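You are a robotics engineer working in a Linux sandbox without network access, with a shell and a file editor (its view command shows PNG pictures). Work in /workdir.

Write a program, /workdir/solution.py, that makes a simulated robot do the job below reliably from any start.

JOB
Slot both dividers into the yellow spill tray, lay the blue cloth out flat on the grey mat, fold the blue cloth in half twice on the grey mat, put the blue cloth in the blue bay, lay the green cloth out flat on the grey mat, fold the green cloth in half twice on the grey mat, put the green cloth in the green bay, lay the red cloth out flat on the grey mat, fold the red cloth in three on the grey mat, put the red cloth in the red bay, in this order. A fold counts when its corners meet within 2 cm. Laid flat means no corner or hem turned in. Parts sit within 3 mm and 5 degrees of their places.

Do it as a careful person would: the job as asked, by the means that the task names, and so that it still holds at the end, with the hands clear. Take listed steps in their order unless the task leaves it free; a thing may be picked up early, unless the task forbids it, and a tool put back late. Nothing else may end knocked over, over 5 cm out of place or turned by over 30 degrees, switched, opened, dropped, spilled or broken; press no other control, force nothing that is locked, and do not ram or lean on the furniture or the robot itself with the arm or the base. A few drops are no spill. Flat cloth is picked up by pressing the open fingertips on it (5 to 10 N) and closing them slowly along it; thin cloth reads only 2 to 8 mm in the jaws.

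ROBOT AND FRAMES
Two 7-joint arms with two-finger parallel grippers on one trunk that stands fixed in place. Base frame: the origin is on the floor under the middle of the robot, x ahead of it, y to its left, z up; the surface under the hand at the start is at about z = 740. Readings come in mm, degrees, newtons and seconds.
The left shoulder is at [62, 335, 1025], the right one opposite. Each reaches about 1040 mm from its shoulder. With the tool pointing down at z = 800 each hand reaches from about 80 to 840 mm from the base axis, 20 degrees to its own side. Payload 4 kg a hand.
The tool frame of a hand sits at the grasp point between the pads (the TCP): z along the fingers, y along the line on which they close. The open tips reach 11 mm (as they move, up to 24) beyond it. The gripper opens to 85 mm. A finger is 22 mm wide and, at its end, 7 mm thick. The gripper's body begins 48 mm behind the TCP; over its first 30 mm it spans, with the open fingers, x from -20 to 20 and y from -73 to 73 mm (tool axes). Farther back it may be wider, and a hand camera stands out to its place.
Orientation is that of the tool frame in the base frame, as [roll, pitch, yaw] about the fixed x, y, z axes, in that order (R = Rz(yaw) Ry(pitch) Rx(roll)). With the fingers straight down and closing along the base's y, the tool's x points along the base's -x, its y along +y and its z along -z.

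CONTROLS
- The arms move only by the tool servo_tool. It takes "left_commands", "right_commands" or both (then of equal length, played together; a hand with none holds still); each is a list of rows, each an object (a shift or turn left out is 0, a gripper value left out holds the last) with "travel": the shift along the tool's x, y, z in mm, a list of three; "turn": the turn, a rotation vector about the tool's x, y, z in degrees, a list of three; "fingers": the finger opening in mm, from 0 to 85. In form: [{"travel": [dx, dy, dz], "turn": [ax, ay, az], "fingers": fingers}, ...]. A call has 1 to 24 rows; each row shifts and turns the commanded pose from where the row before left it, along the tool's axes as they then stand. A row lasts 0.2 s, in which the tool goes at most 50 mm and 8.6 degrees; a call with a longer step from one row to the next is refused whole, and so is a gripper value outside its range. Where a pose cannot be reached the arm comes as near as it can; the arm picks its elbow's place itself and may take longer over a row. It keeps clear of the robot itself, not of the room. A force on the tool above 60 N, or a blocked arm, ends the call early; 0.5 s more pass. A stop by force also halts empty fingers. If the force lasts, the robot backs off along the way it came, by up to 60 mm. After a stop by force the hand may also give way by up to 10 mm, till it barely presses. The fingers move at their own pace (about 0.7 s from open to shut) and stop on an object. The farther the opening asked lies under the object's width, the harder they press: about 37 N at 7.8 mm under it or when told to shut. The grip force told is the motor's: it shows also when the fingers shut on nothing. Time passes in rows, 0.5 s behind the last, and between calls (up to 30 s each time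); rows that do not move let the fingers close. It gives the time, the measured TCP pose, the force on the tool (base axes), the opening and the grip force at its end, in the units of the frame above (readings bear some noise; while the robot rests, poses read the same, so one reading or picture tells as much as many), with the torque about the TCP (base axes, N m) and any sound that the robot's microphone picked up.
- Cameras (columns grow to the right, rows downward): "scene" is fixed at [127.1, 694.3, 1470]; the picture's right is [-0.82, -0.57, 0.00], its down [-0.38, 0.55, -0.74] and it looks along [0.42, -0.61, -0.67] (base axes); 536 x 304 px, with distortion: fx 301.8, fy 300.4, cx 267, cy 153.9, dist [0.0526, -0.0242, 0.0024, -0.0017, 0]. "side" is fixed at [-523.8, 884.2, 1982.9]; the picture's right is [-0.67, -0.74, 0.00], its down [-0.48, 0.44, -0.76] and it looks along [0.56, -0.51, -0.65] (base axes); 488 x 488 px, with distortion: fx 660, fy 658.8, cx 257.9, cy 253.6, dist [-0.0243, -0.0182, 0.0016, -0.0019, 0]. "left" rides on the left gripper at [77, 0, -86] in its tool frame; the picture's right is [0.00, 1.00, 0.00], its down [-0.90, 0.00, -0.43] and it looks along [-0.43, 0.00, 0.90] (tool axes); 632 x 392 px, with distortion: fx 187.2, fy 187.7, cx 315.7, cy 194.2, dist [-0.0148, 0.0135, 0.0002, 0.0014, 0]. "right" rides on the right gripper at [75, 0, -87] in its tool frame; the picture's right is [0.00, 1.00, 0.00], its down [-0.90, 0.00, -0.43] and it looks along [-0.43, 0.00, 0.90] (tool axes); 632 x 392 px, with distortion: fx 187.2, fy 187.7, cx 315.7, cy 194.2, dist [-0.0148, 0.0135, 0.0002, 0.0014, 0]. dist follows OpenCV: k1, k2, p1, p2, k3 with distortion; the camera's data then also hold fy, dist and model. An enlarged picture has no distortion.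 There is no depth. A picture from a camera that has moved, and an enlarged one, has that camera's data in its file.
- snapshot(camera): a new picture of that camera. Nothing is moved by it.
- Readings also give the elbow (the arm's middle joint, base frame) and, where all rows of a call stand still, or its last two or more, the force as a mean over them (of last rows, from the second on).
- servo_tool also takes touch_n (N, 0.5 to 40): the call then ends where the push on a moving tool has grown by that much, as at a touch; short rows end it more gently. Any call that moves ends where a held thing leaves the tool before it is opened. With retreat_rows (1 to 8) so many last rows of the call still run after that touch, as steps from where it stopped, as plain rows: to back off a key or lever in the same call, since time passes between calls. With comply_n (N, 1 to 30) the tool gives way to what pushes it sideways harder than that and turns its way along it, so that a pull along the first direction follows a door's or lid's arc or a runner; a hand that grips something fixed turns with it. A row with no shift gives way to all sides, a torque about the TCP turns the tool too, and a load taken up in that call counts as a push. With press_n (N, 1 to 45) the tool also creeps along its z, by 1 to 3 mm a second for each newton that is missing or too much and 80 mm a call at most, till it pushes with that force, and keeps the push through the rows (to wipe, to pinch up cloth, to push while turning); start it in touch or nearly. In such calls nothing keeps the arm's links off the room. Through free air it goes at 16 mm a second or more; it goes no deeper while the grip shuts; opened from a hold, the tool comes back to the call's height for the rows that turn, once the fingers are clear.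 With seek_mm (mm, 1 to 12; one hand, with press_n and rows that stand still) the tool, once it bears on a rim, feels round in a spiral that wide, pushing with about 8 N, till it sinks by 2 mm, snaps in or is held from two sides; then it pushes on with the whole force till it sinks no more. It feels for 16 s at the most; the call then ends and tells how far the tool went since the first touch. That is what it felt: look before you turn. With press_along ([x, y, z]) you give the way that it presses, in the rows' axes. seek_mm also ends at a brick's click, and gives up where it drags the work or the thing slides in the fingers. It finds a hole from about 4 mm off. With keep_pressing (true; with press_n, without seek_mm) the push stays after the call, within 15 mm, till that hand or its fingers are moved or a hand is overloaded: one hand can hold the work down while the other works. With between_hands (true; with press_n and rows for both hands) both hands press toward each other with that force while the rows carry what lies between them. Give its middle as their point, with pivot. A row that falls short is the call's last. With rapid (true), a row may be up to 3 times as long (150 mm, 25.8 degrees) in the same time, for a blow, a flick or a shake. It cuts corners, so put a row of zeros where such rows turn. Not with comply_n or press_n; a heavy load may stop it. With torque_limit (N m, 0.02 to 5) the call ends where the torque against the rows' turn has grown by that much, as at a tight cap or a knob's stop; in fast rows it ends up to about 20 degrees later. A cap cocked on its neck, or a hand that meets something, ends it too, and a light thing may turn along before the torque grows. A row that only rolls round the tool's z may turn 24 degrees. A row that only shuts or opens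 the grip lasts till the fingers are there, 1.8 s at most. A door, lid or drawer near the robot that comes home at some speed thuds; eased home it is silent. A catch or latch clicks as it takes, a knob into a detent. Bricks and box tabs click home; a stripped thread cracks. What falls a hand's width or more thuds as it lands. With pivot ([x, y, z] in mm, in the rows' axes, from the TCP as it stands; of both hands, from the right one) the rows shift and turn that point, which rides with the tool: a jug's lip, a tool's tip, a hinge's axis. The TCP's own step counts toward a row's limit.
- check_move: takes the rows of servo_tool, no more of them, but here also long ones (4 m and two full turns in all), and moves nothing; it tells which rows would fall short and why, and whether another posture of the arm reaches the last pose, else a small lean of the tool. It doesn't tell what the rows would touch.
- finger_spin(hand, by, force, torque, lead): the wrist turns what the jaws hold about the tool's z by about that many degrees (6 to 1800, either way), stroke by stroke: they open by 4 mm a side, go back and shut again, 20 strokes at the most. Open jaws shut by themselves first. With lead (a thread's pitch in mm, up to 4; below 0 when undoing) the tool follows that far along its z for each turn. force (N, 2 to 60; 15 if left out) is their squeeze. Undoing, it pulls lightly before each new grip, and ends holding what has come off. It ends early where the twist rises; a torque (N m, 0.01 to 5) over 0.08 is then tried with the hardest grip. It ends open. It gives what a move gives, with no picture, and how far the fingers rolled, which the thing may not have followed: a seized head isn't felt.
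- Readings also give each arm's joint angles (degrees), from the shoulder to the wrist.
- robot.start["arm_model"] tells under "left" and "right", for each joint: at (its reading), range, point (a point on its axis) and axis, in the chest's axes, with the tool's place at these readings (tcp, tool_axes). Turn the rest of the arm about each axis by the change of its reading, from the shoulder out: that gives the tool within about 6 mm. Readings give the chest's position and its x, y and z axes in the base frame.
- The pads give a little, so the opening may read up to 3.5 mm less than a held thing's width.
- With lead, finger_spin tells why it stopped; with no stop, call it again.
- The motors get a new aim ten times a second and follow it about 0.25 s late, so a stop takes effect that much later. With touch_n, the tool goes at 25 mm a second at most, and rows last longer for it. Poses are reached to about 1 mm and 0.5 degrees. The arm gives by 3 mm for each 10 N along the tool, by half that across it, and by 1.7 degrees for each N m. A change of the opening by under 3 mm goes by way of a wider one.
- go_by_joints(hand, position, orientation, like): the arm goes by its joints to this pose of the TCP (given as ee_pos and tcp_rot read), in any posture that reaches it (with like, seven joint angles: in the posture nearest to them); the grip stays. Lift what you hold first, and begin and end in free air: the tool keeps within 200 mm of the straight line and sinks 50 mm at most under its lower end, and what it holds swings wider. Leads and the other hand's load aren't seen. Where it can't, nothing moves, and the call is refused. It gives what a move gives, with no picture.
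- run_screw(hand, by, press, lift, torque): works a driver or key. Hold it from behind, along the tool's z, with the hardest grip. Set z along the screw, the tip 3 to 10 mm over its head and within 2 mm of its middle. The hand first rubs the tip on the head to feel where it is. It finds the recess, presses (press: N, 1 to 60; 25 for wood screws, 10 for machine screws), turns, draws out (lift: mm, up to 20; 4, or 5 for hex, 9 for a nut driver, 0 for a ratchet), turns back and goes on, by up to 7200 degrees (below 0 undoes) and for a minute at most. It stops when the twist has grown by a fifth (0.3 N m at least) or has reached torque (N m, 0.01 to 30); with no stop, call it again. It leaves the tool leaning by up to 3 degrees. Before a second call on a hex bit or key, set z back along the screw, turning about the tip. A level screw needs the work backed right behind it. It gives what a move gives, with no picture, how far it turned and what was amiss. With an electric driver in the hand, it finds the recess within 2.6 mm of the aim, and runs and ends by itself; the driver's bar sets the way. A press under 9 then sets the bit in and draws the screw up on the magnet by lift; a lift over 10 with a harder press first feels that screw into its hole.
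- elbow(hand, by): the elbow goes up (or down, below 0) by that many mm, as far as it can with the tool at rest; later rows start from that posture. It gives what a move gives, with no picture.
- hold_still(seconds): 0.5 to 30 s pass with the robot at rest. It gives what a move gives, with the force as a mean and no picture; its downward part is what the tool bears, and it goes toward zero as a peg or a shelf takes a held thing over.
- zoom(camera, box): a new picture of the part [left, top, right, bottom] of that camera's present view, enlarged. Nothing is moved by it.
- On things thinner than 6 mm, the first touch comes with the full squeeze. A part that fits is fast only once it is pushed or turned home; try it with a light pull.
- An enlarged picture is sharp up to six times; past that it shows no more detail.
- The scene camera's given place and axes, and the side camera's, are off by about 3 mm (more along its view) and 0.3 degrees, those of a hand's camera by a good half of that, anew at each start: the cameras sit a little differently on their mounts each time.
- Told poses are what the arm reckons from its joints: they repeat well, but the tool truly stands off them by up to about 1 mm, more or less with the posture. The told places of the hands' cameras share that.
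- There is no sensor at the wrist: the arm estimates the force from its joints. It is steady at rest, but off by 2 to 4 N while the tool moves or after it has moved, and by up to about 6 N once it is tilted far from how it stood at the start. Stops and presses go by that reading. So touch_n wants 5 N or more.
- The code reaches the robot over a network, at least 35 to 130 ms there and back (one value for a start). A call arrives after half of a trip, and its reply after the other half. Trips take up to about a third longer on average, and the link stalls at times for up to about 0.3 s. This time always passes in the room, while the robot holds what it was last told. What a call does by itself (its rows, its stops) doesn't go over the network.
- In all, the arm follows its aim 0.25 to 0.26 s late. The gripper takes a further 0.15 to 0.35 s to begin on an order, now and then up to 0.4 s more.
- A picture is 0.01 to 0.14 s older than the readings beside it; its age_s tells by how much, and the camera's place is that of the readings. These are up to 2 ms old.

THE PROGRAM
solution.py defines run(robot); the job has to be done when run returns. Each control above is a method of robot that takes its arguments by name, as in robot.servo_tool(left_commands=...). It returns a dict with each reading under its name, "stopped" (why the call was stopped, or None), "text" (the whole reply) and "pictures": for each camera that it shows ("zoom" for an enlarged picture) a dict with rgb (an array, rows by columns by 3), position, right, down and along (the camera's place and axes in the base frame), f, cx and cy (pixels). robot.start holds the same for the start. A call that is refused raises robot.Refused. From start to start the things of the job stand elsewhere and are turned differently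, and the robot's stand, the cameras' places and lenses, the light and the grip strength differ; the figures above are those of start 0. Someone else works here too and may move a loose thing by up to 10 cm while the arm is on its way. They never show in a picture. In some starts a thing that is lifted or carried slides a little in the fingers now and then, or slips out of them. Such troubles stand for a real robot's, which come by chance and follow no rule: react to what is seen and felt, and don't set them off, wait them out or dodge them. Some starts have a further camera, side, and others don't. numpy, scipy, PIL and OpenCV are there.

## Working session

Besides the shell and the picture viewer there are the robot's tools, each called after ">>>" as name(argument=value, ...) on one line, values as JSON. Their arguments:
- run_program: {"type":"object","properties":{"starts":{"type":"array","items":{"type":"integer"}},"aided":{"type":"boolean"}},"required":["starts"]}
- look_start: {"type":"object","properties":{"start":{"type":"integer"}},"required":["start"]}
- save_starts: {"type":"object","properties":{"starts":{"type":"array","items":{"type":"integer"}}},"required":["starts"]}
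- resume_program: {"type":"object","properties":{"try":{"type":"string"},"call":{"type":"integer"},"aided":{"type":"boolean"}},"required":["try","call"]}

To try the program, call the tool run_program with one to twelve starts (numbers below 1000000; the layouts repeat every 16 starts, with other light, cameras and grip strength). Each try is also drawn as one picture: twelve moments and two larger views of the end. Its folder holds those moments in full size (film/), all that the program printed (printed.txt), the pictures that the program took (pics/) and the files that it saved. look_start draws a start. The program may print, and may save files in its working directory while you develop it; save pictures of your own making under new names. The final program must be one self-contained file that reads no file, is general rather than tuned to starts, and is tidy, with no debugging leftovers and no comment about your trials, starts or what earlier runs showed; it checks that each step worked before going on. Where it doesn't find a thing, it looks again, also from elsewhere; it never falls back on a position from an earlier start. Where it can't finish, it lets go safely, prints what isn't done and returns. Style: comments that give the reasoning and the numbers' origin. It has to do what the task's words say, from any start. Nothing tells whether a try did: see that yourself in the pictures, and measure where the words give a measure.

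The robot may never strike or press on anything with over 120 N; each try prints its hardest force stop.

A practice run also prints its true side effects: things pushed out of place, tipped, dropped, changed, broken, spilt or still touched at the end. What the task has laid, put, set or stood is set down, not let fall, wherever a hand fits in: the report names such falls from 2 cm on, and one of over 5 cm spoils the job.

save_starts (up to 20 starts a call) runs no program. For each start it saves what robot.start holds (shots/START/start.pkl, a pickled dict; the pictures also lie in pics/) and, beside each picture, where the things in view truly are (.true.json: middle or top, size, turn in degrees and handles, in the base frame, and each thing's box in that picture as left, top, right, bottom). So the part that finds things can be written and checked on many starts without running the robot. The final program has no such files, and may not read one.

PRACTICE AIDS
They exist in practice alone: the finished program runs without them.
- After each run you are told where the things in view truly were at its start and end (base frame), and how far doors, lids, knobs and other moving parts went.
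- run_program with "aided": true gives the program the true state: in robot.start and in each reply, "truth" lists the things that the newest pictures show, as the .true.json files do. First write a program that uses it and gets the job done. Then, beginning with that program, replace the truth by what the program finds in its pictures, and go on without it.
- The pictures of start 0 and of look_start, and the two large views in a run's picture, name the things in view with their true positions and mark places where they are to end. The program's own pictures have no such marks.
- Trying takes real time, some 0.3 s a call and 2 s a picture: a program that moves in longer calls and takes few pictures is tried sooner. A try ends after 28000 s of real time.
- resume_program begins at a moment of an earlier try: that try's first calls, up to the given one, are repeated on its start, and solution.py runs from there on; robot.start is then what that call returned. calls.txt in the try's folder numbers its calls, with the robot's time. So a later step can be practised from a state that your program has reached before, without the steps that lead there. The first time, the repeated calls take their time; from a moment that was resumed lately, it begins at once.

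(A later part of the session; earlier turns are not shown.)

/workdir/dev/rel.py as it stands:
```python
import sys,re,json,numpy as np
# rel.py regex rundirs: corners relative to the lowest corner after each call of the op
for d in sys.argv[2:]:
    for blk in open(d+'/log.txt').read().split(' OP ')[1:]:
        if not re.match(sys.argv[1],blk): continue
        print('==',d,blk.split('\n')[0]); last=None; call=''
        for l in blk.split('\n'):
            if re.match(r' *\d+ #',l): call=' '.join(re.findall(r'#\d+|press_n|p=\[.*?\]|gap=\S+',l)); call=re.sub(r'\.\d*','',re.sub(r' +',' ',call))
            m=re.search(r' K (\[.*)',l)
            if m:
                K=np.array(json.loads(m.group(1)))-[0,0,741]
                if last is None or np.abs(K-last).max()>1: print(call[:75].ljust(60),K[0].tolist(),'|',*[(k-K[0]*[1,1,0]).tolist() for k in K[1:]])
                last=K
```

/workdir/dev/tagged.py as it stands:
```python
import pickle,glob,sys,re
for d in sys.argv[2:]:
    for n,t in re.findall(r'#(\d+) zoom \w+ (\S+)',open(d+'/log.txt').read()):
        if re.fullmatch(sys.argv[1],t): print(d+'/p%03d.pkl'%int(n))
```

>>> run_program(starts=[0,1,2,3,4,5,6,7,8,9,10,11], aided=true)

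```text
start 0: the program ran to its end; ended at 124 s after 52 calls; force stops 0; side effects: none; picture: runs/047_start0/film.png
truly, at the start (base frame, mm): long divider middle [787.0, -132.0, 760.0], turned -90.0 degrees; short divider middle [673.0, -217.0, 765.0], turned -84.0 degrees; blue cloth middle [387.0, 435.0, 757.0], its own corners [[378.0, 500.0, 741.0], [314.0, 404.0, 743.0], [398.0, 325.0, 743.0], [471.0, 517.0, 741.0]], 36% lying open; grey mat top [425.0, 60.0, 741.0], turned -90.0 degrees; blue bay top [369.0, -222.0, 744.0], turned -90.0 degrees; green cloth middle [704.0, 400.0, 755.0], its own corners [[713.0, 438.0, 741.0], [775.0, 392.0, 741.0], [700.0, 462.0, 773.0], [620.0, 463.0, 741.0]], 26% lying open; green bay top [540.0, -222.0, 744.0], turned -90.0 degrees; red cloth middle [686.0, 115.0, 758.0], its own corners [[669.0, 129.0, 741.0], [765.0, 20.0, 742.0], [666.0, 57.0, 781.0], [664.0, 231.0, 742.0]], 27% lying open; red bay top [455.0, -374.0, 744.0], turned -90.0 degrees; spill tray middle [455.0, -290.0, 757.0], turned -90.0 degrees; divider stand middle [694.0, -214.0, 748.0], turned -84.0 degrees
truly, at the end (base frame, mm): long divider middle [787.0, -132.0, 760.0], turned -90.0 degrees; short divider middle [673.0, -217.0, 765.0], turned -84.0 degrees; blue cloth middle [414.0, 100.0, 748.0], its own corners [[474.0, 179.0, 744.0], [478.0, 155.0, 746.0], [395.0, 30.0, 742.0], [472.0, 177.0, 742.0]], 28% lying open; grey mat top [425.0, 60.0, 741.0], turned -90.0 degrees; blue bay top [369.0, -222.0, 744.0], turned -90.0 degrees; green cloth middle [704.0, 400.0, 755.0], its own corners [[713.0, 438.0, 741.0], [775.0, 392.0, 741.0], [700.0, 462.0, 773.0], [620.0, 463.0, 741.0]], 26% lying open; green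 bay top [540.0, -222.0, 744.0], turned -90.0 degrees; red cloth middle [686.0, 115.0, 758.0], its own corners [[669.0, 129.0, 741.0], [765.0, 20.0, 742.0], [666.0, 57.0, 781.0], [664.0, 231.0, 742.0]], 27% lying open; red bay top [455.0, -374.0, 744.0], turned -90.0 degrees; spill tray middle [455.0, -290.0, 757.0], turned -90.0 degrees; divider stand middle [694.0, -214.0, 748.0], turned -84.0 degrees

start 1: the program ran to its end; ended at 101 s after 42 calls; force stops 0; side effects: none; picture: runs/047_start1/film.png
truly, at the start (base frame, mm): long divider middle [771.0, -281.0, 765.0], turned -108.0 degrees; short divider middle [729.0, -267.0, 765.0], turned -108.0 degrees; blue cloth middle [445.0, 393.0, 754.0], its own corners [[407.0, 454.0, 741.0], [381.0, 362.0, 741.0], [520.0, 265.0, 746.0], [518.0, 496.0, 741.0]], 48% lying open; grey mat top [475.0, 10.0, 741.0], turned -90.0 degrees; blue bay top [419.0, -272.0, 744.0], turned -90.0 degrees; green cloth middle [697.0, 333.0, 754.0], its own corners [[696.0, 364.0, 741.0], [770.0, 334.0, 741.0], [719.0, 409.0, 769.0], [597.0, 367.0, 741.0]], 27% lying open; green bay top [590.0, -272.0, 744.0], turned -90.0 degrees; red cloth middle [757.0, 106.0, 757.0], its own corners [[735.0, 132.0, 741.0], [772.0, -6.0, 742.0], [715.0, 162.0, 759.0], [721.0, 220.0, 741.0]], 23% lying open; red bay top [505.0, -424.0, 744.0], turned -90.0 degrees; spill tray middle [505.0, -340.0, 757.0], turned -90.0 degrees; divider stand middle [750.0, -274.0, 748.0], turned -108.0 degrees
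truly, at the end (base frame, mm): long divider middle [771.0, -281.0, 765.0], turned -108.0 degrees; short divider middle [729.0, -267.0, 765.0], turned -108.0 degrees; blue cloth middle [430.0, 32.0, 746.0], its own corners [[495.0, 153.0, 742.0], [484.0, -80.0, 744.0], [485.0, -81.0, 742.0], [486.0, 156.0, 742.0]], 46% lying open; grey mat top [475.0, 10.0, 741.0], turned -90.0 degrees; blue bay top [419.0, -272.0, 744.0], turned -90.0 degrees; green cloth middle [697.0, 333.0, 754.0], its own corners [[696.0, 364.0, 741.0], [770.0, 334.0, 741.0], [719.0, 409.0, 769.0], [597.0, 367.0, 741.0]], 27% lying open; green bay top [590.0, -272.0, 744.0], turned -90.0 degrees; red cloth middle [757.0, 106.0, 757.0], its own corners [[735.0, 132.0, 741.0], [772.0, -6.0, 742.0], [715.0, 162.0, 759.0], [721.0, 220.0, 741.0]], 23% lying open; red bay top [505.0, -424.0, 744.0], turned -90.0 degrees; spill tray middle [505.0, -340.0, 757.0], turned -90.0 degrees; divider stand middle [750.0, -274.0, 748.0], turned -108.0 degrees

start 2: the program ran to its end; ended at 105 s after 46 calls; force stops 0; side effects: none; picture: runs/047_start2/film.png
truly, at the start (base frame, mm): long divider middle [758.0, -299.0, 765.0], turned -95.0 degrees; short divider middle [714.0, -295.0, 765.0], turned -95.0 degrees; blue cloth middle [423.0, 335.0, 757.0], its own corners [[426.0, 369.0, 742.0], [373.0, 296.0, 741.0], [430.0, 255.0, 741.0], [505.0, 408.0, 742.0]], 26% lying open; grey mat top [475.0, -40.0, 741.0], turned -90.0 degrees; blue bay top [419.0, -322.0, 744.0], turned -90.0 degrees; green cloth middle [791.0, 272.0, 755.0], its own corners [[807.0, 308.0, 741.0], [870.0, 258.0, 741.0], [794.0, 340.0, 770.0], [675.0, 303.0, 741.0]], 26% lying open; green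 bay top [590.0, -322.0, 744.0], turned -90.0 degrees; red cloth middle [712.0, 9.0, 757.0], its own corners [[698.0, 31.0, 741.0], [723.0, -98.0, 742.0], [687.0, 24.0, 774.0], [672.0, 127.0, 741.0]], 25% lying open; red bay top [505.0, -474.0, 744.0], turned -90.0 degrees; spill tray middle [505.0, -390.0, 757.0], turned -90.0 degrees; divider stand middle [736.0, -297.0, 748.0], turned -95.0 degrees
truly, at the end (base frame, mm): long divider middle [758.0, -299.0, 765.0], turned -95.0 degrees; short divider middle [714.0, -295.0, 765.0], turned -95.0 degrees; blue cloth middle [410.0, -14.0, 744.0], its own corners [[470.0, -133.0, 755.0], [455.0, 116.0, 742.0], [475.0, 107.0, 753.0], [464.0, -147.0, 750.0]], 52% lying open; grey mat top [475.0, -40.0, 741.0], turned -90.0 degrees; blue bay top [419.0, -322.0, 744.0], turned -90.0 degrees; green cloth middle [791.0, 272.0, 755.0], its own corners [[807.0, 308.0, 741.0], [870.0, 258.0, 741.0], [794.0, 340.0, 770.0], [675.0, 303.0, 741.0]], 26% lying open; green bay top [590.0, -322.0, 744.0], turned -90.0 degrees; red cloth middle [712.0, 9.0, 757.0], its own corners [[698.0, 31.0, 741.0], [723.0, -98.0, 742.0], [687.0, 24.0, 774.0], [672.0, 127.0, 741.0]], 25% lying open; red bay top [505.0, -474.0, 744.0], turned -90.0 degrees; spill tray middle [505.0, -390.0, 757.0], turned -90.0 degrees; divider stand middle [736.0, -297.0, 748.0], turned -95.0 degrees

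start 3: the program ran to its end; ended at 177 s after 76 calls; force stops 0; side effects: none; picture: runs/047_start3/film.png
truly, at the start (base frame, mm): long divider middle [781.0, -309.0, 765.0], turned -108.0 degrees; short divider middle [739.0, -296.0, 765.0], turned -108.0 degrees; blue cloth middle [442.0, 313.0, 757.0], its own corners [[404.0, 375.0, 741.0], [380.0, 275.0, 741.0], [542.0, 212.0, 741.0], [488.0, 426.0, 741.0]], 43% lying open; grey mat top [475.0, 10.0, 741.0], turned -90.0 degrees; blue bay top [419.0, -272.0, 744.0], turned -90.0 degrees; green cloth middle [723.0, 342.0, 758.0], its own corners [[736.0, 378.0, 741.0], [780.0, 289.0, 760.0], [753.0, 373.0, 789.0], [622.0, 386.0, 741.0]], 25% lying open; green bay top [590.0, -272.0, 744.0], turned -90.0 degrees; red cloth middle [721.0, 88.0, 759.0], its own corners [[682.0, 117.0, 741.0], [738.0, -8.0, 742.0], [687.0, 78.0, 785.0], [667.0, 195.0, 741.0]], 24% lying open; red bay top [505.0, -424.0, 744.0], turned -90.0 degrees; spill tray middle [505.0, -340.0, 757.0], turned -90.0 degrees; divider stand middle [760.0, -302.0, 748.0], turned -108.0 degrees
truly, at the end (base frame, mm): long divider middle [781.0, -309.0, 765.0], turned -108.0 degrees; short divider middle [739.0, -296.0, 765.0], turned -108.0 degrees; blue cloth middle [418.0, 83.0, 747.0], its own corners [[477.0, 147.0, 751.0], [477.0, 158.0, 749.0], [477.0, 162.0, 746.0], [385.0, 18.0, 765.0]], 29% lying open; grey mat top [475.0, 10.0, 741.0], turned -90.0 degrees; blue bay top [419.0, -272.0, 744.0], turned -90.0 degrees; green cloth middle [723.0, 342.0, 758.0], its own corners [[736.0, 378.0, 741.0], [780.0, 289.0, 760.0], [753.0, 373.0, 789.0], [622.0, 386.0, 741.0]], 25% lying open; green bay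 top [590.0, -272.0, 744.0], turned -90.0 degrees; red cloth middle [721.0, 88.0, 759.0], its own corners [[682.0, 117.0, 741.0], [738.0, -8.0, 742.0], [687.0, 78.0, 785.0], [667.0, 195.0, 741.0]], 24% lying open; red bay top [505.0, -424.0, 744.0], turned -90.0 degrees; spill tray middle [505.0, -340.0, 757.0], turned -90.0 degrees; divider stand middle [760.0, -302.0, 748.0], turned -108.0 degrees

start 4: the program ran to its end; ended at 187 s after 80 calls; force stops 0; side effects: none; picture: runs/047_start4/film.png
truly, at the start (base frame, mm): long divider middle [751.0, -164.0, 760.0], turned -78.0 degrees; short divider middle [623.0, -165.0, 765.0], turned -87.0 degrees; blue cloth middle [387.0, 436.0, 759.0], its own corners [[368.0, 489.0, 741.0], [326.0, 406.0, 741.0], [416.0, 316.0, 742.0], [457.0, 512.0, 741.0]], 38% lying open; grey mat top [375.0, 110.0, 741.0], turned -90.0 degrees; blue bay top [319.0, -172.0, 744.0], turned -90.0 degrees; green cloth middle [664.0, 370.0, 756.0], its own corners [[679.0, 399.0, 741.0], [723.0, 331.0, 751.0], [671.0, 432.0, 776.0], [573.0, 435.0, 741.0]], 25% lying open; green bay top [490.0, -172.0, 744.0], turned -90.0 degrees; red cloth middle [610.0, 176.0, 758.0], its own corners [[587.0, 196.0, 741.0], [643.0, 82.0, 742.0], [571.0, 225.0, 768.0], [570.0, 296.0, 741.0]], 23% lying open; red bay top [405.0, -324.0, 744.0], turned -90.0 degrees; spill tray middle [405.0, -240.0, 757.0], turned -90.0 degrees; divider stand middle [644.0, -164.0, 748.0], turned -87.0 degrees
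truly, at the end (base frame, mm): long divider middle [751.0, -164.0, 760.0], turned -78.0 degrees; short divider middle [623.0, -165.0, 765.0], turned -87.0 degrees; blue cloth middle [494.0, -188.0, 749.0], its own corners [[551.0, -119.0, 747.0], [551.0, -119.0, 745.0], [554.0, -143.0, 761.0], [555.0, -138.0, 759.0]], 27% lying open; grey mat top [375.0, 110.0, 741.0], turned -90.0 degrees; blue bay top [319.0, -172.0, 744.0], turned -90.0 degrees; green cloth middle [664.0, 370.0, 756.0], its own corners [[679.0, 399.0, 741.0], [723.0, 331.0, 751.0], [671.0, 432.0, 776.0], [573.0, 435.0, 741.0]], 25% lying open; green bay top [490.0, -172.0, 744.0], turned -90.0 degrees; red cloth middle [610.0, 176.0, 758.0], its own corners [[587.0, 196.0, 741.0], [643.0, 82.0, 742.0], [571.0, 225.0, 768.0], [570.0, 295.0, 741.0]], 23% lying open; red bay top [405.0, -324.0, 744.0], turned -90.0 degrees; spill tray middle [405.0, -240.0, 757.0], turned -90.0 degrees; divider stand middle [644.0, -164.0, 748.0], turned -87.0 degrees

start 5: the program ran to its end; ended at 146 s after 64 calls; force stops 0; side effects: none; picture: runs/047_start5/film.png
truly, at the start (base frame, mm): long divider middle [889.0, -279.0, 760.0], turned -86.0 degrees; short divider middle [727.0, -247.0, 765.0], turned -96.0 degrees; blue cloth middle [448.0, 350.0, 755.0], its own corners [[412.0, 415.0, 741.0], [390.0, 321.0, 747.0], [525.0, 230.0, 744.0], [513.0, 457.0, 741.0]], 46% lying open; grey mat top [475.0, 10.0, 741.0], turned -90.0 degrees; blue bay top [419.0, -272.0, 744.0], turned -90.0 degrees; green cloth middle [686.0, 363.0, 754.0], its own corners [[691.0, 402.0, 741.0], [774.0, 373.0, 755.0], [682.0, 422.0, 763.0], [573.0, 361.0, 741.0]], 29% lying open; green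 bay top [590.0, -272.0, 744.0], turned -90.0 degrees; red cloth middle [800.0, 99.0, 760.0], its own corners [[771.0, 132.0, 741.0], [794.0, -2.0, 742.0], [762.0, 104.0, 780.0], [789.0, 221.0, 741.0]], 26% lying open; red bay top [505.0, -424.0, 744.0], turned -90.0 degrees; spill tray middle [505.0, -340.0, 757.0], turned -90.0 degrees
truly, at the end (base frame, mm): long divider middle [889.0, -279.0, 760.0], turned -86.0 degrees; short divider middle [727.0, -247.0, 765.0], turned -96.0 degrees; blue cloth middle [591.0, -290.0, 749.0], its own corners [[647.0, -219.0, 748.0], [647.0, -235.0, 757.0], [650.0, -241.0, 754.0], [644.0, -219.0, 745.0]], 27% lying open; grey mat top [475.0, 10.0, 741.0], turned -90.0 degrees; blue bay top [419.0, -272.0, 744.0], turned -90.0 degrees; green cloth middle [686.0, 363.0, 754.0], its own corners [[691.0, 402.0, 741.0], [774.0, 373.0, 755.0], [682.0, 422.0, 763.0], [573.0, 361.0, 741.0]], 29% lying open; green bay top [590.0, -272.0, 744.0], turned -90.0 degrees; red cloth middle [800.0, 99.0, 760.0], its own corners [[771.0, 132.0, 741.0], [794.0, -2.0, 742.0], [762.0, 104.0, 780.0], [789.0, 221.0, 741.0]], 26% lying open; red bay top [505.0, -424.0, 744.0], turned -90.0 degrees; spill tray middle [505.0, -340.0, 757.0], turned -90.0 degrees; divider stand middle [749.0, -249.0, 748.0], turned -96.0 degrees

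start 6: the program ran to its end; ended at 222 s after 91 calls; force stops 0; side effects: none; picture: runs/047_start6/film.png
truly, at the start (base frame, mm): long divider middle [815.0, -217.0, 760.0], turned 76.0 degrees; short divider middle [688.0, -235.0, 765.0], turned -99.0 degrees; blue cloth middle [427.0, 450.0, 756.0], its own corners [[401.0, 524.0, 741.0], [378.0, 414.0, 742.0], [456.0, 378.0, 741.0], [508.0, 543.0, 741.0]], 41% lying open; grey mat top [425.0, 60.0, 741.0], turned -90.0 degrees; blue bay top [369.0, -222.0, 744.0], turned -90.0 degrees; green cloth middle [748.0, 392.0, 756.0], its own corners [[770.0, 428.0, 741.0], [806.0, 362.0, 741.0], [759.0, 455.0, 753.0], [674.0, 470.0, 743.0]], 25% lying open; green bay top [540.0, -222.0, 744.0], turned -90.0 degrees; red cloth middle [665.0, 98.0, 760.0], its own corners [[645.0, 123.0, 741.0], [683.0, -16.0, 742.0], [630.0, 66.0, 780.0], [627.0, 209.0, 741.0]], 24% lying open; red bay top [455.0, -374.0, 744.0], turned -90.0 degrees; spill tray middle [455.0, -290.0, 757.0], turned -90.0 degrees; divider stand middle [710.0, -238.0, 748.0], turned -99.0 degrees
truly, at the end (base frame, mm): long divider middle [815.0, -217.0, 760.0], turned 76.0 degrees; short divider middle [688.0, -235.0, 765.0], turned -99.0 degrees; blue cloth middle [475.0, 127.0, 748.0], its own corners [[539.0, 168.0, 749.0], [533.0, 176.0, 742.0], [538.0, 174.0, 744.0], [544.0, 167.0, 757.0]], 25% lying open; grey mat top [425.0, 60.0, 741.0], turned -90.0 degrees; blue bay top [369.0, -222.0, 744.0], turned -90.0 degrees; green cloth middle [748.0, 392.0, 756.0], its own corners [[770.0, 428.0, 741.0], [806.0, 362.0, 741.0], [759.0, 455.0, 753.0], [674.0, 470.0, 743.0]], 25% lying open; green bay top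 [540.0, -222.0, 744.0], turned -90.0 degrees; red cloth middle [666.0, 99.0, 760.0], its own corners [[645.0, 123.0, 741.0], [683.0, -16.0, 742.0], [629.0, 68.0, 780.0], [626.0, 209.0, 741.0]], 24% lying open; red bay top [455.0, -374.0, 744.0], turned -90.0 degrees; spill tray middle [455.0, -290.0, 757.0], turned -90.0 degrees; divider stand middle [710.0, -238.0, 748.0], turned -99.0 degrees

start 7: the program ran to its end; ended at 178 s after 80 calls; force stops 0; side effects: none; picture: runs/047_start7/film.png
truly, at the start (base frame, mm): long divider middle [881.0, -241.0, 760.0], turned 80.0 degrees; short divider middle [724.0, -126.0, 765.0], turned -86.0 degrees; blue cloth middle [455.0, 403.0, 757.0], its own corners [[444.0, 458.0, 741.0], [390.0, 398.0, 741.0], [539.0, 298.0, 745.0], [518.0, 499.0, 741.0]], 40% lying open; grey mat top [475.0, 60.0, 741.0], turned -90.0 degrees; blue bay top [419.0, -222.0, 744.0], turned -90.0 degrees; green cloth middle [759.0, 383.0, 755.0], its own corners [[775.0, 418.0, 741.0], [828.0, 354.0, 742.0], [755.0, 443.0, 758.0], [678.0, 458.0, 741.0]], 27% lying open; green bay top [590.0, -222.0, 744.0], turned -90.0 degrees; red cloth middle [701.0, 118.0, 759.0], its own corners [[677.0, 153.0, 741.0], [714.0, 22.0, 742.0], [657.0, 110.0, 798.0], [666.0, 237.0, 741.0]], 24% lying open; red bay top [505.0, -374.0, 744.0], turned -90.0 degrees; spill tray middle [505.0, -290.0, 757.0], turned -90.0 degrees; divider stand middle [746.0, -125.0, 748.0], turned -86.0 degrees
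truly, at the end (base frame, mm): long divider middle [881.0, -241.0, 760.0], turned 80.0 degrees; short divider middle [724.0, -126.0, 765.0], turned -86.0 degrees; blue cloth middle [471.0, 51.0, 746.0], its own corners [[518.0, 172.0, 759.0], [521.0, -61.0, 754.0], [520.0, -59.0, 753.0], [529.0, 173.0, 747.0]], 48% lying open; grey mat top [475.0, 60.0, 741.0], turned -90.0 degrees; blue bay top [419.0, -222.0, 744.0], turned -90.0 degrees; green cloth middle [759.0, 383.0, 755.0], its own corners [[775.0, 418.0, 741.0], [828.0, 354.0, 742.0], [755.0, 443.0, 758.0], [678.0, 458.0, 741.0]], 27% lying open; green bay top [590.0, -222.0, 744.0], turned -90.0 degrees; red cloth middle [701.0, 118.0, 759.0], its own corners [[677.0, 153.0, 741.0], [714.0, 22.0, 742.0], [657.0, 110.0, 798.0], [666.0, 237.0, 741.0]], 24% lying open; red bay top [505.0, -374.0, 744.0], turned -90.0 degrees; spill tray middle [505.0, -290.0, 757.0], turned -90.0 degrees; divider stand middle [746.0, -125.0, 748.0], turned -86.0 degrees

start 8: the program ran to its end; ended at 112 s after 46 calls; force stops 0; side effects: none; picture: runs/047_start8/film.png
truly, at the start (base frame, mm): long divider middle [867.0, -302.0, 760.0], turned 117.0 degrees; short divider middle [728.0, -270.0, 765.0], turned -90.0 degrees; blue cloth middle [464.0, 319.0, 754.0], its own corners [[418.0, 371.0, 741.0], [403.0, 271.0, 741.0], [574.0, 222.0, 743.0], [501.0, 440.0, 741.0]], 46% lying open; grey mat top [475.0, 10.0, 741.0], turned -90.0 degrees; blue bay top [419.0, -272.0, 744.0], turned -90.0 degrees; green cloth middle [715.0, 356.0, 756.0], its own corners [[714.0, 389.0, 741.0], [785.0, 344.0, 742.0], [725.0, 414.0, 762.0], [626.0, 407.0, 741.0]], 24% lying open; green bay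 top [590.0, -272.0, 744.0], turned -90.0 degrees; red cloth middle [723.0, 132.0, 756.0], its own corners [[710.0, 146.0, 741.0], [756.0, 5.0, 742.0], [667.0, 162.0, 746.0], [709.0, 250.0, 746.0]], 25% lying open; red bay top [505.0, -424.0, 744.0], turned -90.0 degrees; spill tray middle [505.0, -340.0, 757.0], turned -90.0 degrees; divider stand middle [750.0, -270.0, 748.0], turned -90.0 degrees
truly, at the end (base frame, mm): long divider middle [867.0, -302.0, 760.0], turned 117.0 degrees; short divider middle [728.0, -270.0, 765.0], turned -90.0 degrees; blue cloth middle [425.0, 33.0, 744.0], its own corners [[470.0, -96.0, 749.0], [473.0, 158.0, 747.0], [497.0, 156.0, 742.0], [494.0, -91.0, 742.0]], 55% lying open; grey mat top [475.0, 10.0, 741.0], turned -90.0 degrees; blue bay top [419.0, -272.0, 744.0], turned -90.0 degrees; green cloth middle [715.0, 356.0, 756.0], its own corners [[714.0, 389.0, 741.0], [785.0, 344.0, 742.0], [725.0, 414.0, 762.0], [626.0, 407.0, 741.0]], 24% lying open; green bay top [590.0, -272.0, 744.0], turned -90.0 degrees; red cloth middle [723.0, 132.0, 756.0], its own corners [[710.0, 146.0, 741.0], [756.0, 5.0, 742.0], [667.0, 162.0, 746.0], [709.0, 250.0, 746.0]], 25% lying open; red bay top [505.0, -424.0, 744.0], turned -90.0 degrees; spill tray middle [505.0, -340.0, 757.0], turned -90.0 degrees; divider stand middle [750.0, -270.0, 748.0], turned -90.0 degrees

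start 9: the program ran to its end; ended at 140 s after 62 calls; force stops 0; side effects: none; picture: runs/047_start9/film.png
truly, at the start (base frame, mm): long divider middle [811.0, -153.0, 760.0], turned -128.0 degrees; short divider middle [691.0, -164.0, 765.0], turned -94.0 degrees; blue cloth middle [404.0, 391.0, 756.0], its own corners [[366.0, 468.0, 741.0], [356.0, 356.0, 741.0], [481.0, 275.0, 745.0], [495.0, 463.0, 741.0]], 41% lying open; grey mat top [425.0, 110.0, 741.0], turned -90.0 degrees; blue bay top [369.0, -172.0, 744.0], turned -90.0 degrees; green cloth middle [737.0, 438.0, 753.0], its own corners [[755.0, 484.0, 741.0], [806.0, 422.0, 742.0], [733.0, 502.0, 758.0], [650.0, 500.0, 741.0]], 25% lying open; green bay top [540.0, -172.0, 744.0], turned -90.0 degrees; red cloth middle [704.0, 178.0, 758.0], its own corners [[666.0, 199.0, 741.0], [727.0, 85.0, 742.0], [679.0, 218.0, 764.0], [662.0, 293.0, 741.0]], 24% lying open; red bay top [455.0, -324.0, 744.0], turned -90.0 degrees; spill tray middle [455.0, -240.0, 757.0], turned -90.0 degrees; divider stand middle [713.0, -166.0, 748.0], turned -94.0 degrees
truly, at the end (base frame, mm): long divider middle [811.0, -153.0, 760.0], turned -128.0 degrees; short divider middle [691.0, -164.0, 765.0], turned -94.0 degrees; blue cloth middle [411.0, 143.0, 749.0], its own corners [[471.0, 190.0, 742.0], [472.0, 214.0, 742.0], [452.0, 118.0, 763.0], [455.0, 199.0, 742.0]], 25% lying open; grey mat top [425.0, 110.0, 741.0], turned -90.0 degrees; blue bay top [369.0, -172.0, 744.0], turned -90.0 degrees; green cloth middle [737.0, 438.0, 753.0], its own corners [[755.0, 484.0, 741.0], [806.0, 422.0, 742.0], [733.0, 502.0, 758.0], [650.0, 500.0, 741.0]], 25% lying open; green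 bay top [540.0, -172.0, 744.0], turned -90.0 degrees; red cloth middle [704.0, 178.0, 758.0], its own corners [[666.0, 199.0, 741.0], [727.0, 85.0, 742.0], [679.0, 218.0, 764.0], [662.0, 293.0, 741.0]], 24% lying open; red bay top [455.0, -324.0, 744.0], turned -90.0 degrees; spill tray middle [455.0, -240.0, 757.0], turned -90.0 degrees; divider stand middle [713.0, -166.0, 748.0], turned -94.0 degrees

start 10: the program ran to its end; ended at 117 s after 53 calls; force stops 0; side effects: none; picture: runs/047_start10/film.png
truly, at the start (base frame, mm): long divider middle [810.0, -235.0, 760.0], turned 65.0 degrees; short divider middle [683.0, -199.0, 765.0], turned -108.0 degrees; blue cloth middle [423.0, 327.0, 755.0], its own corners [[380.0, 354.0, 741.0], [396.0, 276.0, 741.0], [541.0, 249.0, 748.0], [447.0, 450.0, 741.0]], 44% lying open; grey mat top [425.0, 10.0, 741.0], turned -90.0 degrees; blue bay top [369.0, -272.0, 744.0], turned -90.0 degrees; green cloth middle [690.0, 276.0, 753.0], its own corners [[700.0, 311.0, 741.0], [766.0, 276.0, 741.0], [673.0, 338.0, 767.0], [601.0, 334.0, 741.0]], 27% lying open; green bay top [540.0, -272.0, 744.0], turned -90.0 degrees; red cloth middle [713.0, 50.0, 757.0], its own corners [[702.0, 63.0, 741.0], [756.0, -73.0, 742.0], [654.0, 48.0, 761.0], [694.0, 153.0, 741.0]], 25% lying open; red bay top [455.0, -424.0, 744.0], turned -90.0 degrees; spill tray middle [455.0, -340.0, 757.0], turned -90.0 degrees; divider stand middle [704.0, -206.0, 748.0], turned -108.0 degrees
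truly, at the end (base frame, mm): long divider middle [810.0, -235.0, 760.0], turned 65.0 degrees; short divider middle [683.0, -199.0, 765.0], turned -108.0 degrees; blue cloth middle [425.0, 9.0, 743.0], its own corners [[296.0, 137.0, 742.0], [554.0, 131.0, 742.0], [551.0, -113.0, 742.0], [297.0, -114.0, 753.0]], 98% lying open; grey mat top [425.0, 10.0, 741.0], turned -90.0 degrees; blue bay top [369.0, -272.0, 744.0], turned -90.0 degrees; green cloth middle [690.0, 276.0, 753.0], its own corners [[700.0, 311.0, 741.0], [766.0, 276.0, 741.0], [673.0, 338.0, 767.0], [601.0, 334.0, 741.0]], 27% lying open; green bay top [540.0, -272.0, 744.0], turned -90.0 degrees; red cloth middle [713.0, 50.0, 757.0], its own corners [[702.0, 63.0, 741.0], [756.0, -73.0, 742.0], [654.0, 48.0, 761.0], [694.0, 153.0, 741.0]], 25% lying open; red bay top [455.0, -424.0, 744.0], turned -90.0 degrees; spill tray middle [455.0, -340.0, 757.0], turned -90.0 degrees; divider stand middle [704.0, -206.0, 748.0], turned -108.0 degrees

start 11: the program ran to its end; ended at 186 s after 87 calls; force stops 0; side effects: none; picture: runs/047_start11/film.png
truly, at the start (base frame, mm): long divider middle [826.0, -270.0, 760.0], turned 65.0 degrees; short divider middle [672.0, -232.0, 765.0], turned -95.0 degrees; blue cloth middle [407.0, 258.0, 760.0], its own corners [[386.0, 313.0, 741.0], [324.0, 234.0, 746.0], [409.0, 191.0, 741.0], [453.0, 353.0, 741.0]], 31% lying open; grey mat top [425.0, -40.0, 741.0], turned -90.0 degrees; blue bay top [369.0, -322.0, 744.0], turned -90.0 degrees; green cloth middle [676.0, 305.0, 757.0], its own corners [[665.0, 348.0, 741.0], [744.0, 313.0, 741.0], [706.0, 370.0, 775.0], [554.0, 320.0, 741.0]], 26% lying open; green bay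 top [540.0, -322.0, 744.0], turned -90.0 degrees; red cloth middle [735.0, -17.0, 759.0], its own corners [[701.0, -2.0, 741.0], [763.0, -130.0, 742.0], [721.0, -29.0, 788.0], [653.0, 47.0, 741.0]], 25% lying open; red bay top [455.0, -474.0, 744.0], turned -90.0 degrees; spill tray middle [455.0, -390.0, 757.0], turned -90.0 degrees; divider stand middle [694.0, -233.0, 748.0], turned -95.0 degrees
truly, at the end (base frame, mm): long divider middle [826.0, -270.0, 760.0], turned 65.0 degrees; short divider middle [672.0, -232.0, 765.0], turned -95.0 degrees; blue cloth middle [370.0, -337.0, 749.0], its own corners [[431.0, -293.0, 770.0], [418.0, -271.0, 746.0], [425.0, -277.0, 747.0], [425.0, -280.0, 761.0]], 26% lying open; grey mat top [425.0, -40.0, 741.0], turned -90.0 degrees; blue bay top [369.0, -322.0, 744.0], turned -90.0 degrees; green cloth middle [676.0, 305.0, 757.0], its own corners [[665.0, 348.0, 741.0], [744.0, 313.0, 741.0], [706.0, 370.0, 775.0], [554.0, 320.0, 741.0]], 26% lying open; green bay top [540.0, -322.0, 744.0], turned -90.0 degrees; red cloth middle [735.0, -17.0, 759.0], its own corners [[701.0, -2.0, 741.0], [763.0, -130.0, 742.0], [721.0, -29.0, 788.0], [653.0, 47.0, 741.0]], 25% lying open; red bay top [455.0, -474.0, 744.0], turned -90.0 degrees; spill tray middle [455.0, -390.0, 757.0], turned -90.0 degrees
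```

```bash
cd /workdir; python3 dev/ops.py $(ls -d runs/047_* | sort -V) | grep -v NOPLAN | cut -c1-150
```

```text
== 047_start0 ['123.8']  begin blue  > 0.36;
   lay232 R8L2 2.3,2.3@2,3:22,20 s211 > 1.0 z 1 8 10 14 | 257 254 254 256 m 2 2 3 1;
   foldA R0L0 2.3,3.6 > 0.5 z 4 11 1 1 d 3 4 251 253 | e 259 131;
   foldC R24L5 0.8,2.0 > 0.28 z 3 5 1 1 d 3 23 24 150 | e 146 135;
== 047_start1 ['100.5']  begin blue  > 0.48;
   lay232 R16L2 2.6,2.6@2,3:19,17 s218 > 0.97 z 2 1 11 12 | 254 254 255 254 m 1 3 4 3;
   foldA R0L0 2.9,2.6 > 0.51 z 3 3 3 1 d 4 4 252 255 | e 263 135;
   foldC R24L5 miss > 0.46 z 1 3 1 1 d 1 9 233 234 | e 242 132;
== 047_start2 ['104.9']  begin blue  > 0.26;
   lay232 R2L24 2.4,2.0@2,3:20,20 s212 > 0.95 z 2 9 11 12 | 257 254 247 251 m 0 0 3 2;
   lay220W R2L2 2.4,2.0@0,3:18,20 > 1.0 z 11 1 1 10 | 260 258 254 256 m 2 1 3 3;
   foldA R0L0 2.0,2.4 > 0.52 z 14 1 12 9 d 15 22 240 249 | e 266 138;
== 047_start3 ['176.6']  begin blue  > 0.43;
   lay232 R8L2 2.1,2.5@2,3:18,24 s222 > 0.95 z 2 2 8 12 | 262 253 233 255 m 1 2 6 2;
   lay226W R2L2 2.1,2.5@0,3:20,18 > 0.98 z 6 1 6 11 | 258 252 257 254 m 4 1 1 3;
   foldA R0L0 2.5,2.1 > 0.51 z 19 11 7 5 d 1 4 251 252 | e 264 132;
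   foldC R24L5 miss > 0.49 z 16 11 6 5 d 6 24 227 233 | e 263 129;
   foldC R24L5 1.5,2.9 > 0.29 z 10 8 5 24 d 4 11 15 158 | e 152 131;
== 047_start4 ['187.1']  begin blue  > 0.38;
   lay232 R8L2 2.9,2.3@2,3:22,18 s220 > 0.97 z 4 3 2 13 | 242 257 261 247 m 1 4 3 3;
   lay230W L2R2 2.1,2.3@0,3:17,11 > 0.98 z 2 1 6 10 | 256 257 251 254 m 4 3 1 4;
   foldA R0L0 2.9,2.3 > 0.49 z 6 3 1 14 d 2 3 252 254 | e 258 132;
   foldC R24L5 3.9,5.2 > 0.27 z 3 1 20 16 d 15 3d 23 | e 129 131;
   stow R3 9.6 > 0.27 z 6 4 20 18 d 24 3d 29 | e 129 130;
== 047_start5 ['145.8']  begin blue  > 0.46;
   lay232 R8L2 2.4,2.4@2,3:21,18 s215 > 0.98 z 2 1 6 12 | 256 257 255 253 m 1 4 3 1;
   foldA R0L0 2.4,2.4 > 0.53 z 6 3 3 1 d 2 3 252 254 | e 261 132;
   foldC R24L5 2.0,9.9 > 0.27 z 4 14 12 1 d 16 3d 18 | e 131 134;
   stow R3 8.8 > 0.27 z 7 16 13 4 d 23 3d 25 | e 130 129;
== 047_start6 ['221.3']  begin blue  > 0.41;
   lay327 R24L0 2.4,2.9@2,0:41,27 s246 > 0.42;
   lay229W L8R2 1.9,1.9@2,3:14,16 > 0.98 z 3 1 9 1 | 254 259 258 255 m 0 6 1 1;
   foldA R0L0 1.9,2.4 > 0.51 z 1 4 10 3 d 5 9 248 252 | e 264 132;
   foldC R24L5 miss > 0.49 z 1 2 10 1 d 2 4 235 236 | e 258 130;
   foldC R9L9 3.5,3.5 > 0.25 z 8 1 3 16 d 14 3d 21 | e 136 137;
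== 047_start7 ['178.2']  begin blue  > 0.4;
   lay232 R24L8 1.9,2.4@2,3:24,16 s222 > 0.94 z 4 1 1 12 | 242 255 252 250 m 3 11 1 1;
   lay222W L2R8 1.9,1.9@0,3:18,13 > 0.98 z 6 15 11 12 | 253 256 249 251 m 3 7 3 0;
   lay221W L2R8 2.4,1.7@0,1:18,7 > 0.97 z 13 4 1 3 | 251 252 257 257 m 8 4 6 6;
   smooth8 L1 > 0.97 z 13 4 1 3 | 252 252 256 257 m 6 4 6 6;
   foldA R0L0 1.9,1.9 > 0.52 z 18 12 10 6 d 5 11 250 251 | e 260 130;
   foldC R9L5 miss > 0.48 z 18 13 12 6 d 2 11 231 232 | e 241 132;
== 047_start8 ['111.7']  begin blue  > 0.46;
   lay232 R16L2 2.0,2.4@2,3:18,18 s215 > 0.95 z 4 2 8 12 | 243 251 263 252 m 7 2 4 1;
   lay232W R2L2 2.4,2.4@0,3:13,15 > 0.98 z 1 1 14 10 | 258 252 257 255 m 4 1 2 3;
   foldA R0L0 4.4,5.2 > 0.55 z 8 6 1 1 d 24 25 247 250 | e 264 143;
== 047_start9 ['139.9']  begin blue  > 0.41;
   lay232 R8L2 1.8,2.4@2,3:17,18 s223 > 0.97 z 1 1 2 14 | 251 252 257 259 m 7 2 3 3;
   foldA R0L0 2.4,2.1 > 0.49 z 3 9 8 1 d 1 3 254 255 | e 262 133;
   foldC R5L9 miss > 0.48 z 1 15 10 1 d 13 25 224 235 | e 257 134;
   foldC R24L5 8.0,9.4 > 0.25 z 1 1 22 1 d 98 3d 100 | e 129 136;
== 047_start10 ['117.1']  begin blue  > 0.44;
   lay232 R16L8 2.1,2.3@2,3:19,21 s223 > 0.84;
   lay232 R2L8 2.3,2.3@1,0:19,21 s223 > 0.97 z 10 12 15 1 | 252 251 255 249 m 4 2 5 4;
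   lay225W R2L8 2.1,2.3@2,3:15,18 > 0.98 z 1 1 1 12 | 253 252 255 251 m 1 6 4 3 !TROUBLE time;
== 047_start11 ['185.8']  begin blue  > 0.31;
   single L0 2.3@3:20 > 0.8;
   lay223W R2L2 2.0,1.7@2,1:18,19 > 0.96 z 1 1 13 1 | 254 264 255 242 m 3 10 8 3;
   lay225W R2L2 2.3,2.0@3,0:14,22 > 1.0 z 12 1 1 16 | 255 259 256 256 m 3 7 5 2;
   foldA R0L0 2.6,2.0 > 0.49 z 1 2 3 22 d 8 11 238 246 | e 261 131;
   foldC R5L9 4.3,2.6 > 0.26 z 21 1 2 6 d 18 3d 27 | e 128 131;
   stow R9 8.2 > 0.26 z 29 5 6 20 d 26 3d 35 | e 127 134;
```

```bash
cd /workdir; python3 dev/rel.py 'foldC' runs/047_start1 runs/047_start0 runs/047_start5 runs/047_start4 runs/047_start11 | cut -c1-170;  python3 dev/rel.py 'stow' runs/047_start5 runs/047_start4 runs/047_start11 | cut -c1-170; grep -h GAPS runs/047_start[13679]/log.txt | tr '\n' ' '
```

```text
== runs/047_start1 foldC
#32 p=[487 -64 844] gap=40 p=[362 -85 844 ] gap=40           [488, 160, 3] | [-3, -256, 3] [-5, -259, 3] [-2, -4, 1]
#35 press_n p=[463 -90 764] gap=41 p=[361 -85 768 ] gap=40   [488, 160, 3] | [-5, -258, 5] [-5, -259, 4] [-2, -4, 1]
#36 press_n p=[464 -76 766] gap=2 p=[362 -68 768] gap=0      [495, 153, 1] | [-12, -227, 3] [-14, -229, 1] [-9, 3, 1]
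#38 press_n p=[464 -82 764] gap=35 p=[363 -79 765] gap=35    [495, 153, 1] | [-11, -232, 3] [-11, -233, 1] [-9, 3, 1]
== runs/047_start0 foldC
#32 p=[478 -46 845] gap=40 p=[352 -68 846 ] gap=40           [474, 179, 4] | [-5, -253, 11] [-4, -257, 1] [-2, -2, 1]
#35 press_n p=[454 -69 765] gap=40 p=[352 -68 768] gap=40    [474, 179, 4] | [-5, -254, 13] [-4, -257, 1] [-2, -2, 1]
#36 press_n p=[454 -55 767] gap=2 p=[352 -52 769 ] gap=0     [475, 178, 4] | [-9, -233, 26] [-3, -234, 1] [-3, -1, 1]
#37 p=[455 84 847] gap=2 p=[353 83 851] gap=0                [475, 178, 4] | [-8, -94, 105] [-74, -197, 1] [-3, -1, 1]
#38 p=[456 151 773] gap=2 p=[358 156 776] gap=0              [475, 178, 4] | [-7, -28, 32] [-73, -183, 1] [-3, -1, 1]
#41 p=[355 102 777] gap=24                                   [475, 178, 4] | [-7, -27, 32] [-73, -181, 1] [-3, -1, 1]
#42 p=[355 156 777] gap=24                                   [475, 178, 4] | [-7, -27, 32] [-80, -148, 1] [-3, -1, 1]
#43 press_n p=[359 157 771] gap=24                           [475, 178, 4] | [-7, -27, 32] [-80, -146, 1] [-3, -1, 1]
#44 p=[456 151 773] gap=16                                   [474, 179, 4] | [-4, -26, 25] [-80, -148, 1] [-2, -2, 1]
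#45 p=[456 170 795] gap=16                                   [474, 179, 3] | [4, -25, 5] [-80, -148, 1] [-2, -2, 1]
== runs/047_start5 foldC
#33 p=[533 -59 846 ] gap=40 p=[406 -83 836] gap=40           [532, 161, 6] | [-2, -254, 3] [-3, -257, 3] [-1, -2, 1]
#37 press_n p=[507 -74 767] gap=9 p=[409 -70 773] gap=2      [533, 160, 5] | [-6, -230, 5] [-3, -235, 2] [-2, -1, 1]
#38 p=[511 146 771] gap=9 p=[408 142 771] gap=2              [533, 160, 5] | [-4, -30, 12] [-6, -36, 16] [-2, -1, 1]
#44 p=[511 146 771 ] gap=15                                  [533, 161, 5] | [-2, -24, 25] [-6, -40, 17] [-2, -2, 1]
#45 p=[511 164 791] gap=16                                   [533, 162, 3] | [-1, -16, 16] [-3, -26, 17] [-2, -3, 1]
#47 p=[517 138 775] gap=24                                   [533, 162, 3] | [1, -11, 13] [0, -16, 11] [-2, -3, 1]
#48 press_n p=[517 138 770] gap=24                           [533, 162, 3] | [3, -8, 7] [-1, -14, 8] [-2, -3, 1]
#49 p=[517 139 827] gap=24 p=[414 141 830 ] gap=24           [533, 162, 4] | [1, -11, 14] [0, -16, 12] [-2, -3, 1]
== runs/047_start4 foldC
#49 p=[506 -6 845] gap=40 p=[355 -55 844] gap=39             [504, 212, 6] | [1, -2, 3] [1, -256, 1] [-1, -254, 14]
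#53 press_n p=[483 -17 766] gap=5 p=[382 -14 769 ] gap=3     [503, 212, 6] | [2, -2, 3] [3, -227, 3] [3, -228, 7]
#54 p=[483 192 771] gap=4 p=[380 187 775] gap=2              [503, 213, 3] | [2, -3, 1] [2, -39, 12] [3, -35, 17]
#60 p=[483 191 771] gap=15                                   [505, 214, 3] | [0, -4, 1] [-1, -39, 20] [1, -33, 26]
#61 p=[482 210 793] gap=15                                   [504, 214, 3] | [1, -4, 1] [1, -27, 20] [3, -17, 20]
#63 p=[490 186 776] gap=24                                   [504, 214, 3] | [1, -4, 1] [2, -8, 11] [4, -5, 9]
#65 p=[490 186 834 ] gap=24 p=[386 187 827] gap=25           [504, 214, 3] | [1, -4, 1] [1, -15, 20] [4, -9, 16]
== runs/047_start11 foldC
#56 p=[ 479 -106 845] gap=39 p=[ 332 -160 846] gap=40        [471, -141, 1] | [-2, 256, 2] [0, 248, 3] [-5, 10, 22]
#60 press_n p=[ 452 -120 768] gap=2 p=[ 357 -119 766] gap=4  [470, -115, 2] | [-1, 230, 2] [1, 222, 2] [-5, -4, 26]
#61 p=[453 93 771] gap=2 p=[356 92 773] gap=4                [470, 76, 12] | [-1, 39, 1] [1, 30, 2] [-5, 16, 28]
#67 p=[452 93 772] gap=15                                    [468, 71, 16] | [1, 44, 1] [3, 42, 2] [-4, 26, 26]
#68 p=[456 111 792] gap=15                                   [471, 80, 19] | [-2, 35, 1] [-1, 33, 2] [-2, 25, 8]
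#70 p=[459 88 776] gap=24                                    [471, 105, 9] | [-2, 10, 1] [-1, 8, 2] [-2, 1, 6]
#71 press_n p=[459 88 772] gap=24                            [471, 104, 5] | [-2, 11, 1] [-1, 9, 2] [-2, 2, 4]
#72 p=[458 88 830] gap=24 p=[357 89 827 ] gap=25             [471, 97, 21] | [-2, 18, 1] [-1, 16, 2] [-2, 9, 6]
== runs/047_start5 stow
#53 p=[419 348 961] gap=24 p=[471 47 834] gap=46             [533, 162, 4] | [1, -11, 14] [0, -16, 12] [-2, -3, 1]
#56 press_n p=[473 69 768] gap=8                             [532, 164, 4] | [0, -12, 14] [1, -16, 12] [-1, -5, 1]
#57 p=[ 587 -139 800] gap=8                                  [636, -40, 5] | [1, -16, 14] [5, -24, 11] [-3, -2, 0]
#58 p=[ 590 -226 817] gap=8                                  [645, -136, 3] | [0, -9, 20] [5, -21, 22] [-3, -3, 0]
#59 p=[ 589 -313 785] gap=8                                  [647, -219, 7] | [0, -17, 17] [4, -24, 13] [-3, 0, 4]
#60 p=[ 590 -306 778] gap=8                                  [647, -219, 7] | [1, -14, 14] [4, -18, 14] [-3, 0, 4]
#61 p=[ 590 -307 776] gap=30                                 [647, -219, 7] | [1, -13, 13] [3, -15, 14] [-3, 0, 4]
#62 p=[ 589 -307 867 ] gap=30                                [647, -219, 7] | [0, -16, 16] [3, -22, 13] [-3, 0, 4]
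== runs/047_start4 stow
#69 p=[420 448 960] gap=24 p=[449 99 836] gap=46             [504, 214, 3] | [1, -4, 1] [1, -15, 20] [4, -9, 16]
#72 press_n p=[449 122 768] gap=9                            [503, 217, 3] | [2, -7, 1] [3, -15, 20] [4, -9, 16]
#73 p=[489 -40 801] gap=8                                    [540, 56, 2] | [1, -1, 0] [6, -24, 18] [7, -17, 15]
#74 p=[ 489 -126 817] gap=8                                  [546, -42, 1] | [1, -1, 0] [4, -11, 27] [5, -8, 16]
#75 p=[ 491 -212 784] gap=8                                  [551, -119, 6] | [0, 0, 4] [4, -26, 20] [4, -19, 18]
#76 p=[ 489 -205 778] gap=8                                  [551, -119, 6] | [0, 0, 4] [3, -17, 17] [5, -16, 15]
#77 p=[ 489 -205 777] gap=29                                 [551, -119, 6] | [0, 0, 4] [3, -18, 19] [5, -17, 16]
#78 p=[ 489 -205 866] gap=29                                 [551, -119, 6] | [0, 0, 4] [3, -24, 20] [4, -19, 18]
== runs/047_start11 stow
#76 p=[419 298 958] gap=24 p=[413 -2 834] gap=45             [471, 97, 21] | [-2, 18, 1] [-1, 16, 2] [-2, 9, 6]
#79 press_n p=[414 21 769] gap=8                             [472, 97, 23] | [-3, 18, 1] [-2, 16, 2] [-3, 12, 10]
#80 p=[413 71 914] gap=7                                     [477, 84, 75] | [-17, -21, 37] [-12, -22, 48] [-11, -10, 58]
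#81 p=[ 372 -275 876 ] gap=7                                 [437, -257, 38] | [-19, -14, 4] [-13, -20, 10] [-12, -9, 20]
#82 p=[ 373 -341 815] gap=7                                  [436, -293, 22] | [-18, 22, 4] [-11, 17, 6] [-11, 15, 19]
#83 p=[ 373 -355 779] gap=7                                  [434, -293, 26] | [-16, 22, 4] [-9, 17, 6] [-9, 16, 20]
#84 p=[ 373 -356 778] gap=30                                 [431, -291, 30] | [-13, 20, 4] [-6, 15, 6] [-6, 14, 20]
#85 p=[ 373 -356 868] gap=30                                 [431, -293, 29] | [-13, 22, 5] [-6, 16, 6] [-6, 13, 20]
  33 GAPS [2.6, 2.6]  130 GAPS [2.9, 2.6]  199 GAPS [0.0, 2.9]  217 GAPS [35.2, 35.2]   33 GAPS [2.1, 2.5]  121 GAPS [2.1, 2.5]  214 GAPS [2.5, 2.1]  274 GAPS [0.0, 2.1]  287 GAPS [35.1, 35.1]  320 GAPS [1.5, 2.9]   56 GAPS [2.4, 2.9]  137 GAPS [1.3, 1.6]  221 GAPS [1.9, 1.9]  308 GAPS [1.9, 2.4]  370 GAPS [0.0, 2.9]  385 GAPS [33.3, 35.2]  425 GAPS [3.5, 3.5]   34 GAPS [1.9, 2.4]  128 GAPS [1.9, 1.9]  206 GAPS [2.4, 1.7]  276 GAPS [31.9]  303 GAPS [1.9, 1.9]  356 GAPS [0.0, 3.1]  372 GAPS [35.5, 35.3]   33 GAPS [1.8, 2.4]  113 GAPS [2.4, 2.1]  186 GAPS [13.6, 12.9]  204 GAPS [36.4, 34.6]  244 GAPS [8.0, 9.4] 
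```

```bash
cd /workdir; F=$(python3 dev/tagged.py 'foldC|stow' runs/047_start4 runs/047_start5 runs/047_start11 runs/047_start6 runs/047_start9); echo $F; HALF=95 python3 dev/show.py 4 400 $(echo $F | tr ' ' '\n' | head -12)
```

```text
runs/047_start4/p068.pkl runs/047_start4/p080.pkl runs/047_start5/p052.pkl runs/047_start5/p064.pkl runs/047_start11/p075.pkl runs/047_start11/p087.pkl runs/047_start6/p072.pkl runs/047_start6/p091.pkl runs/047_start9/p042.pkl runs/047_start9/p062.pkl
```

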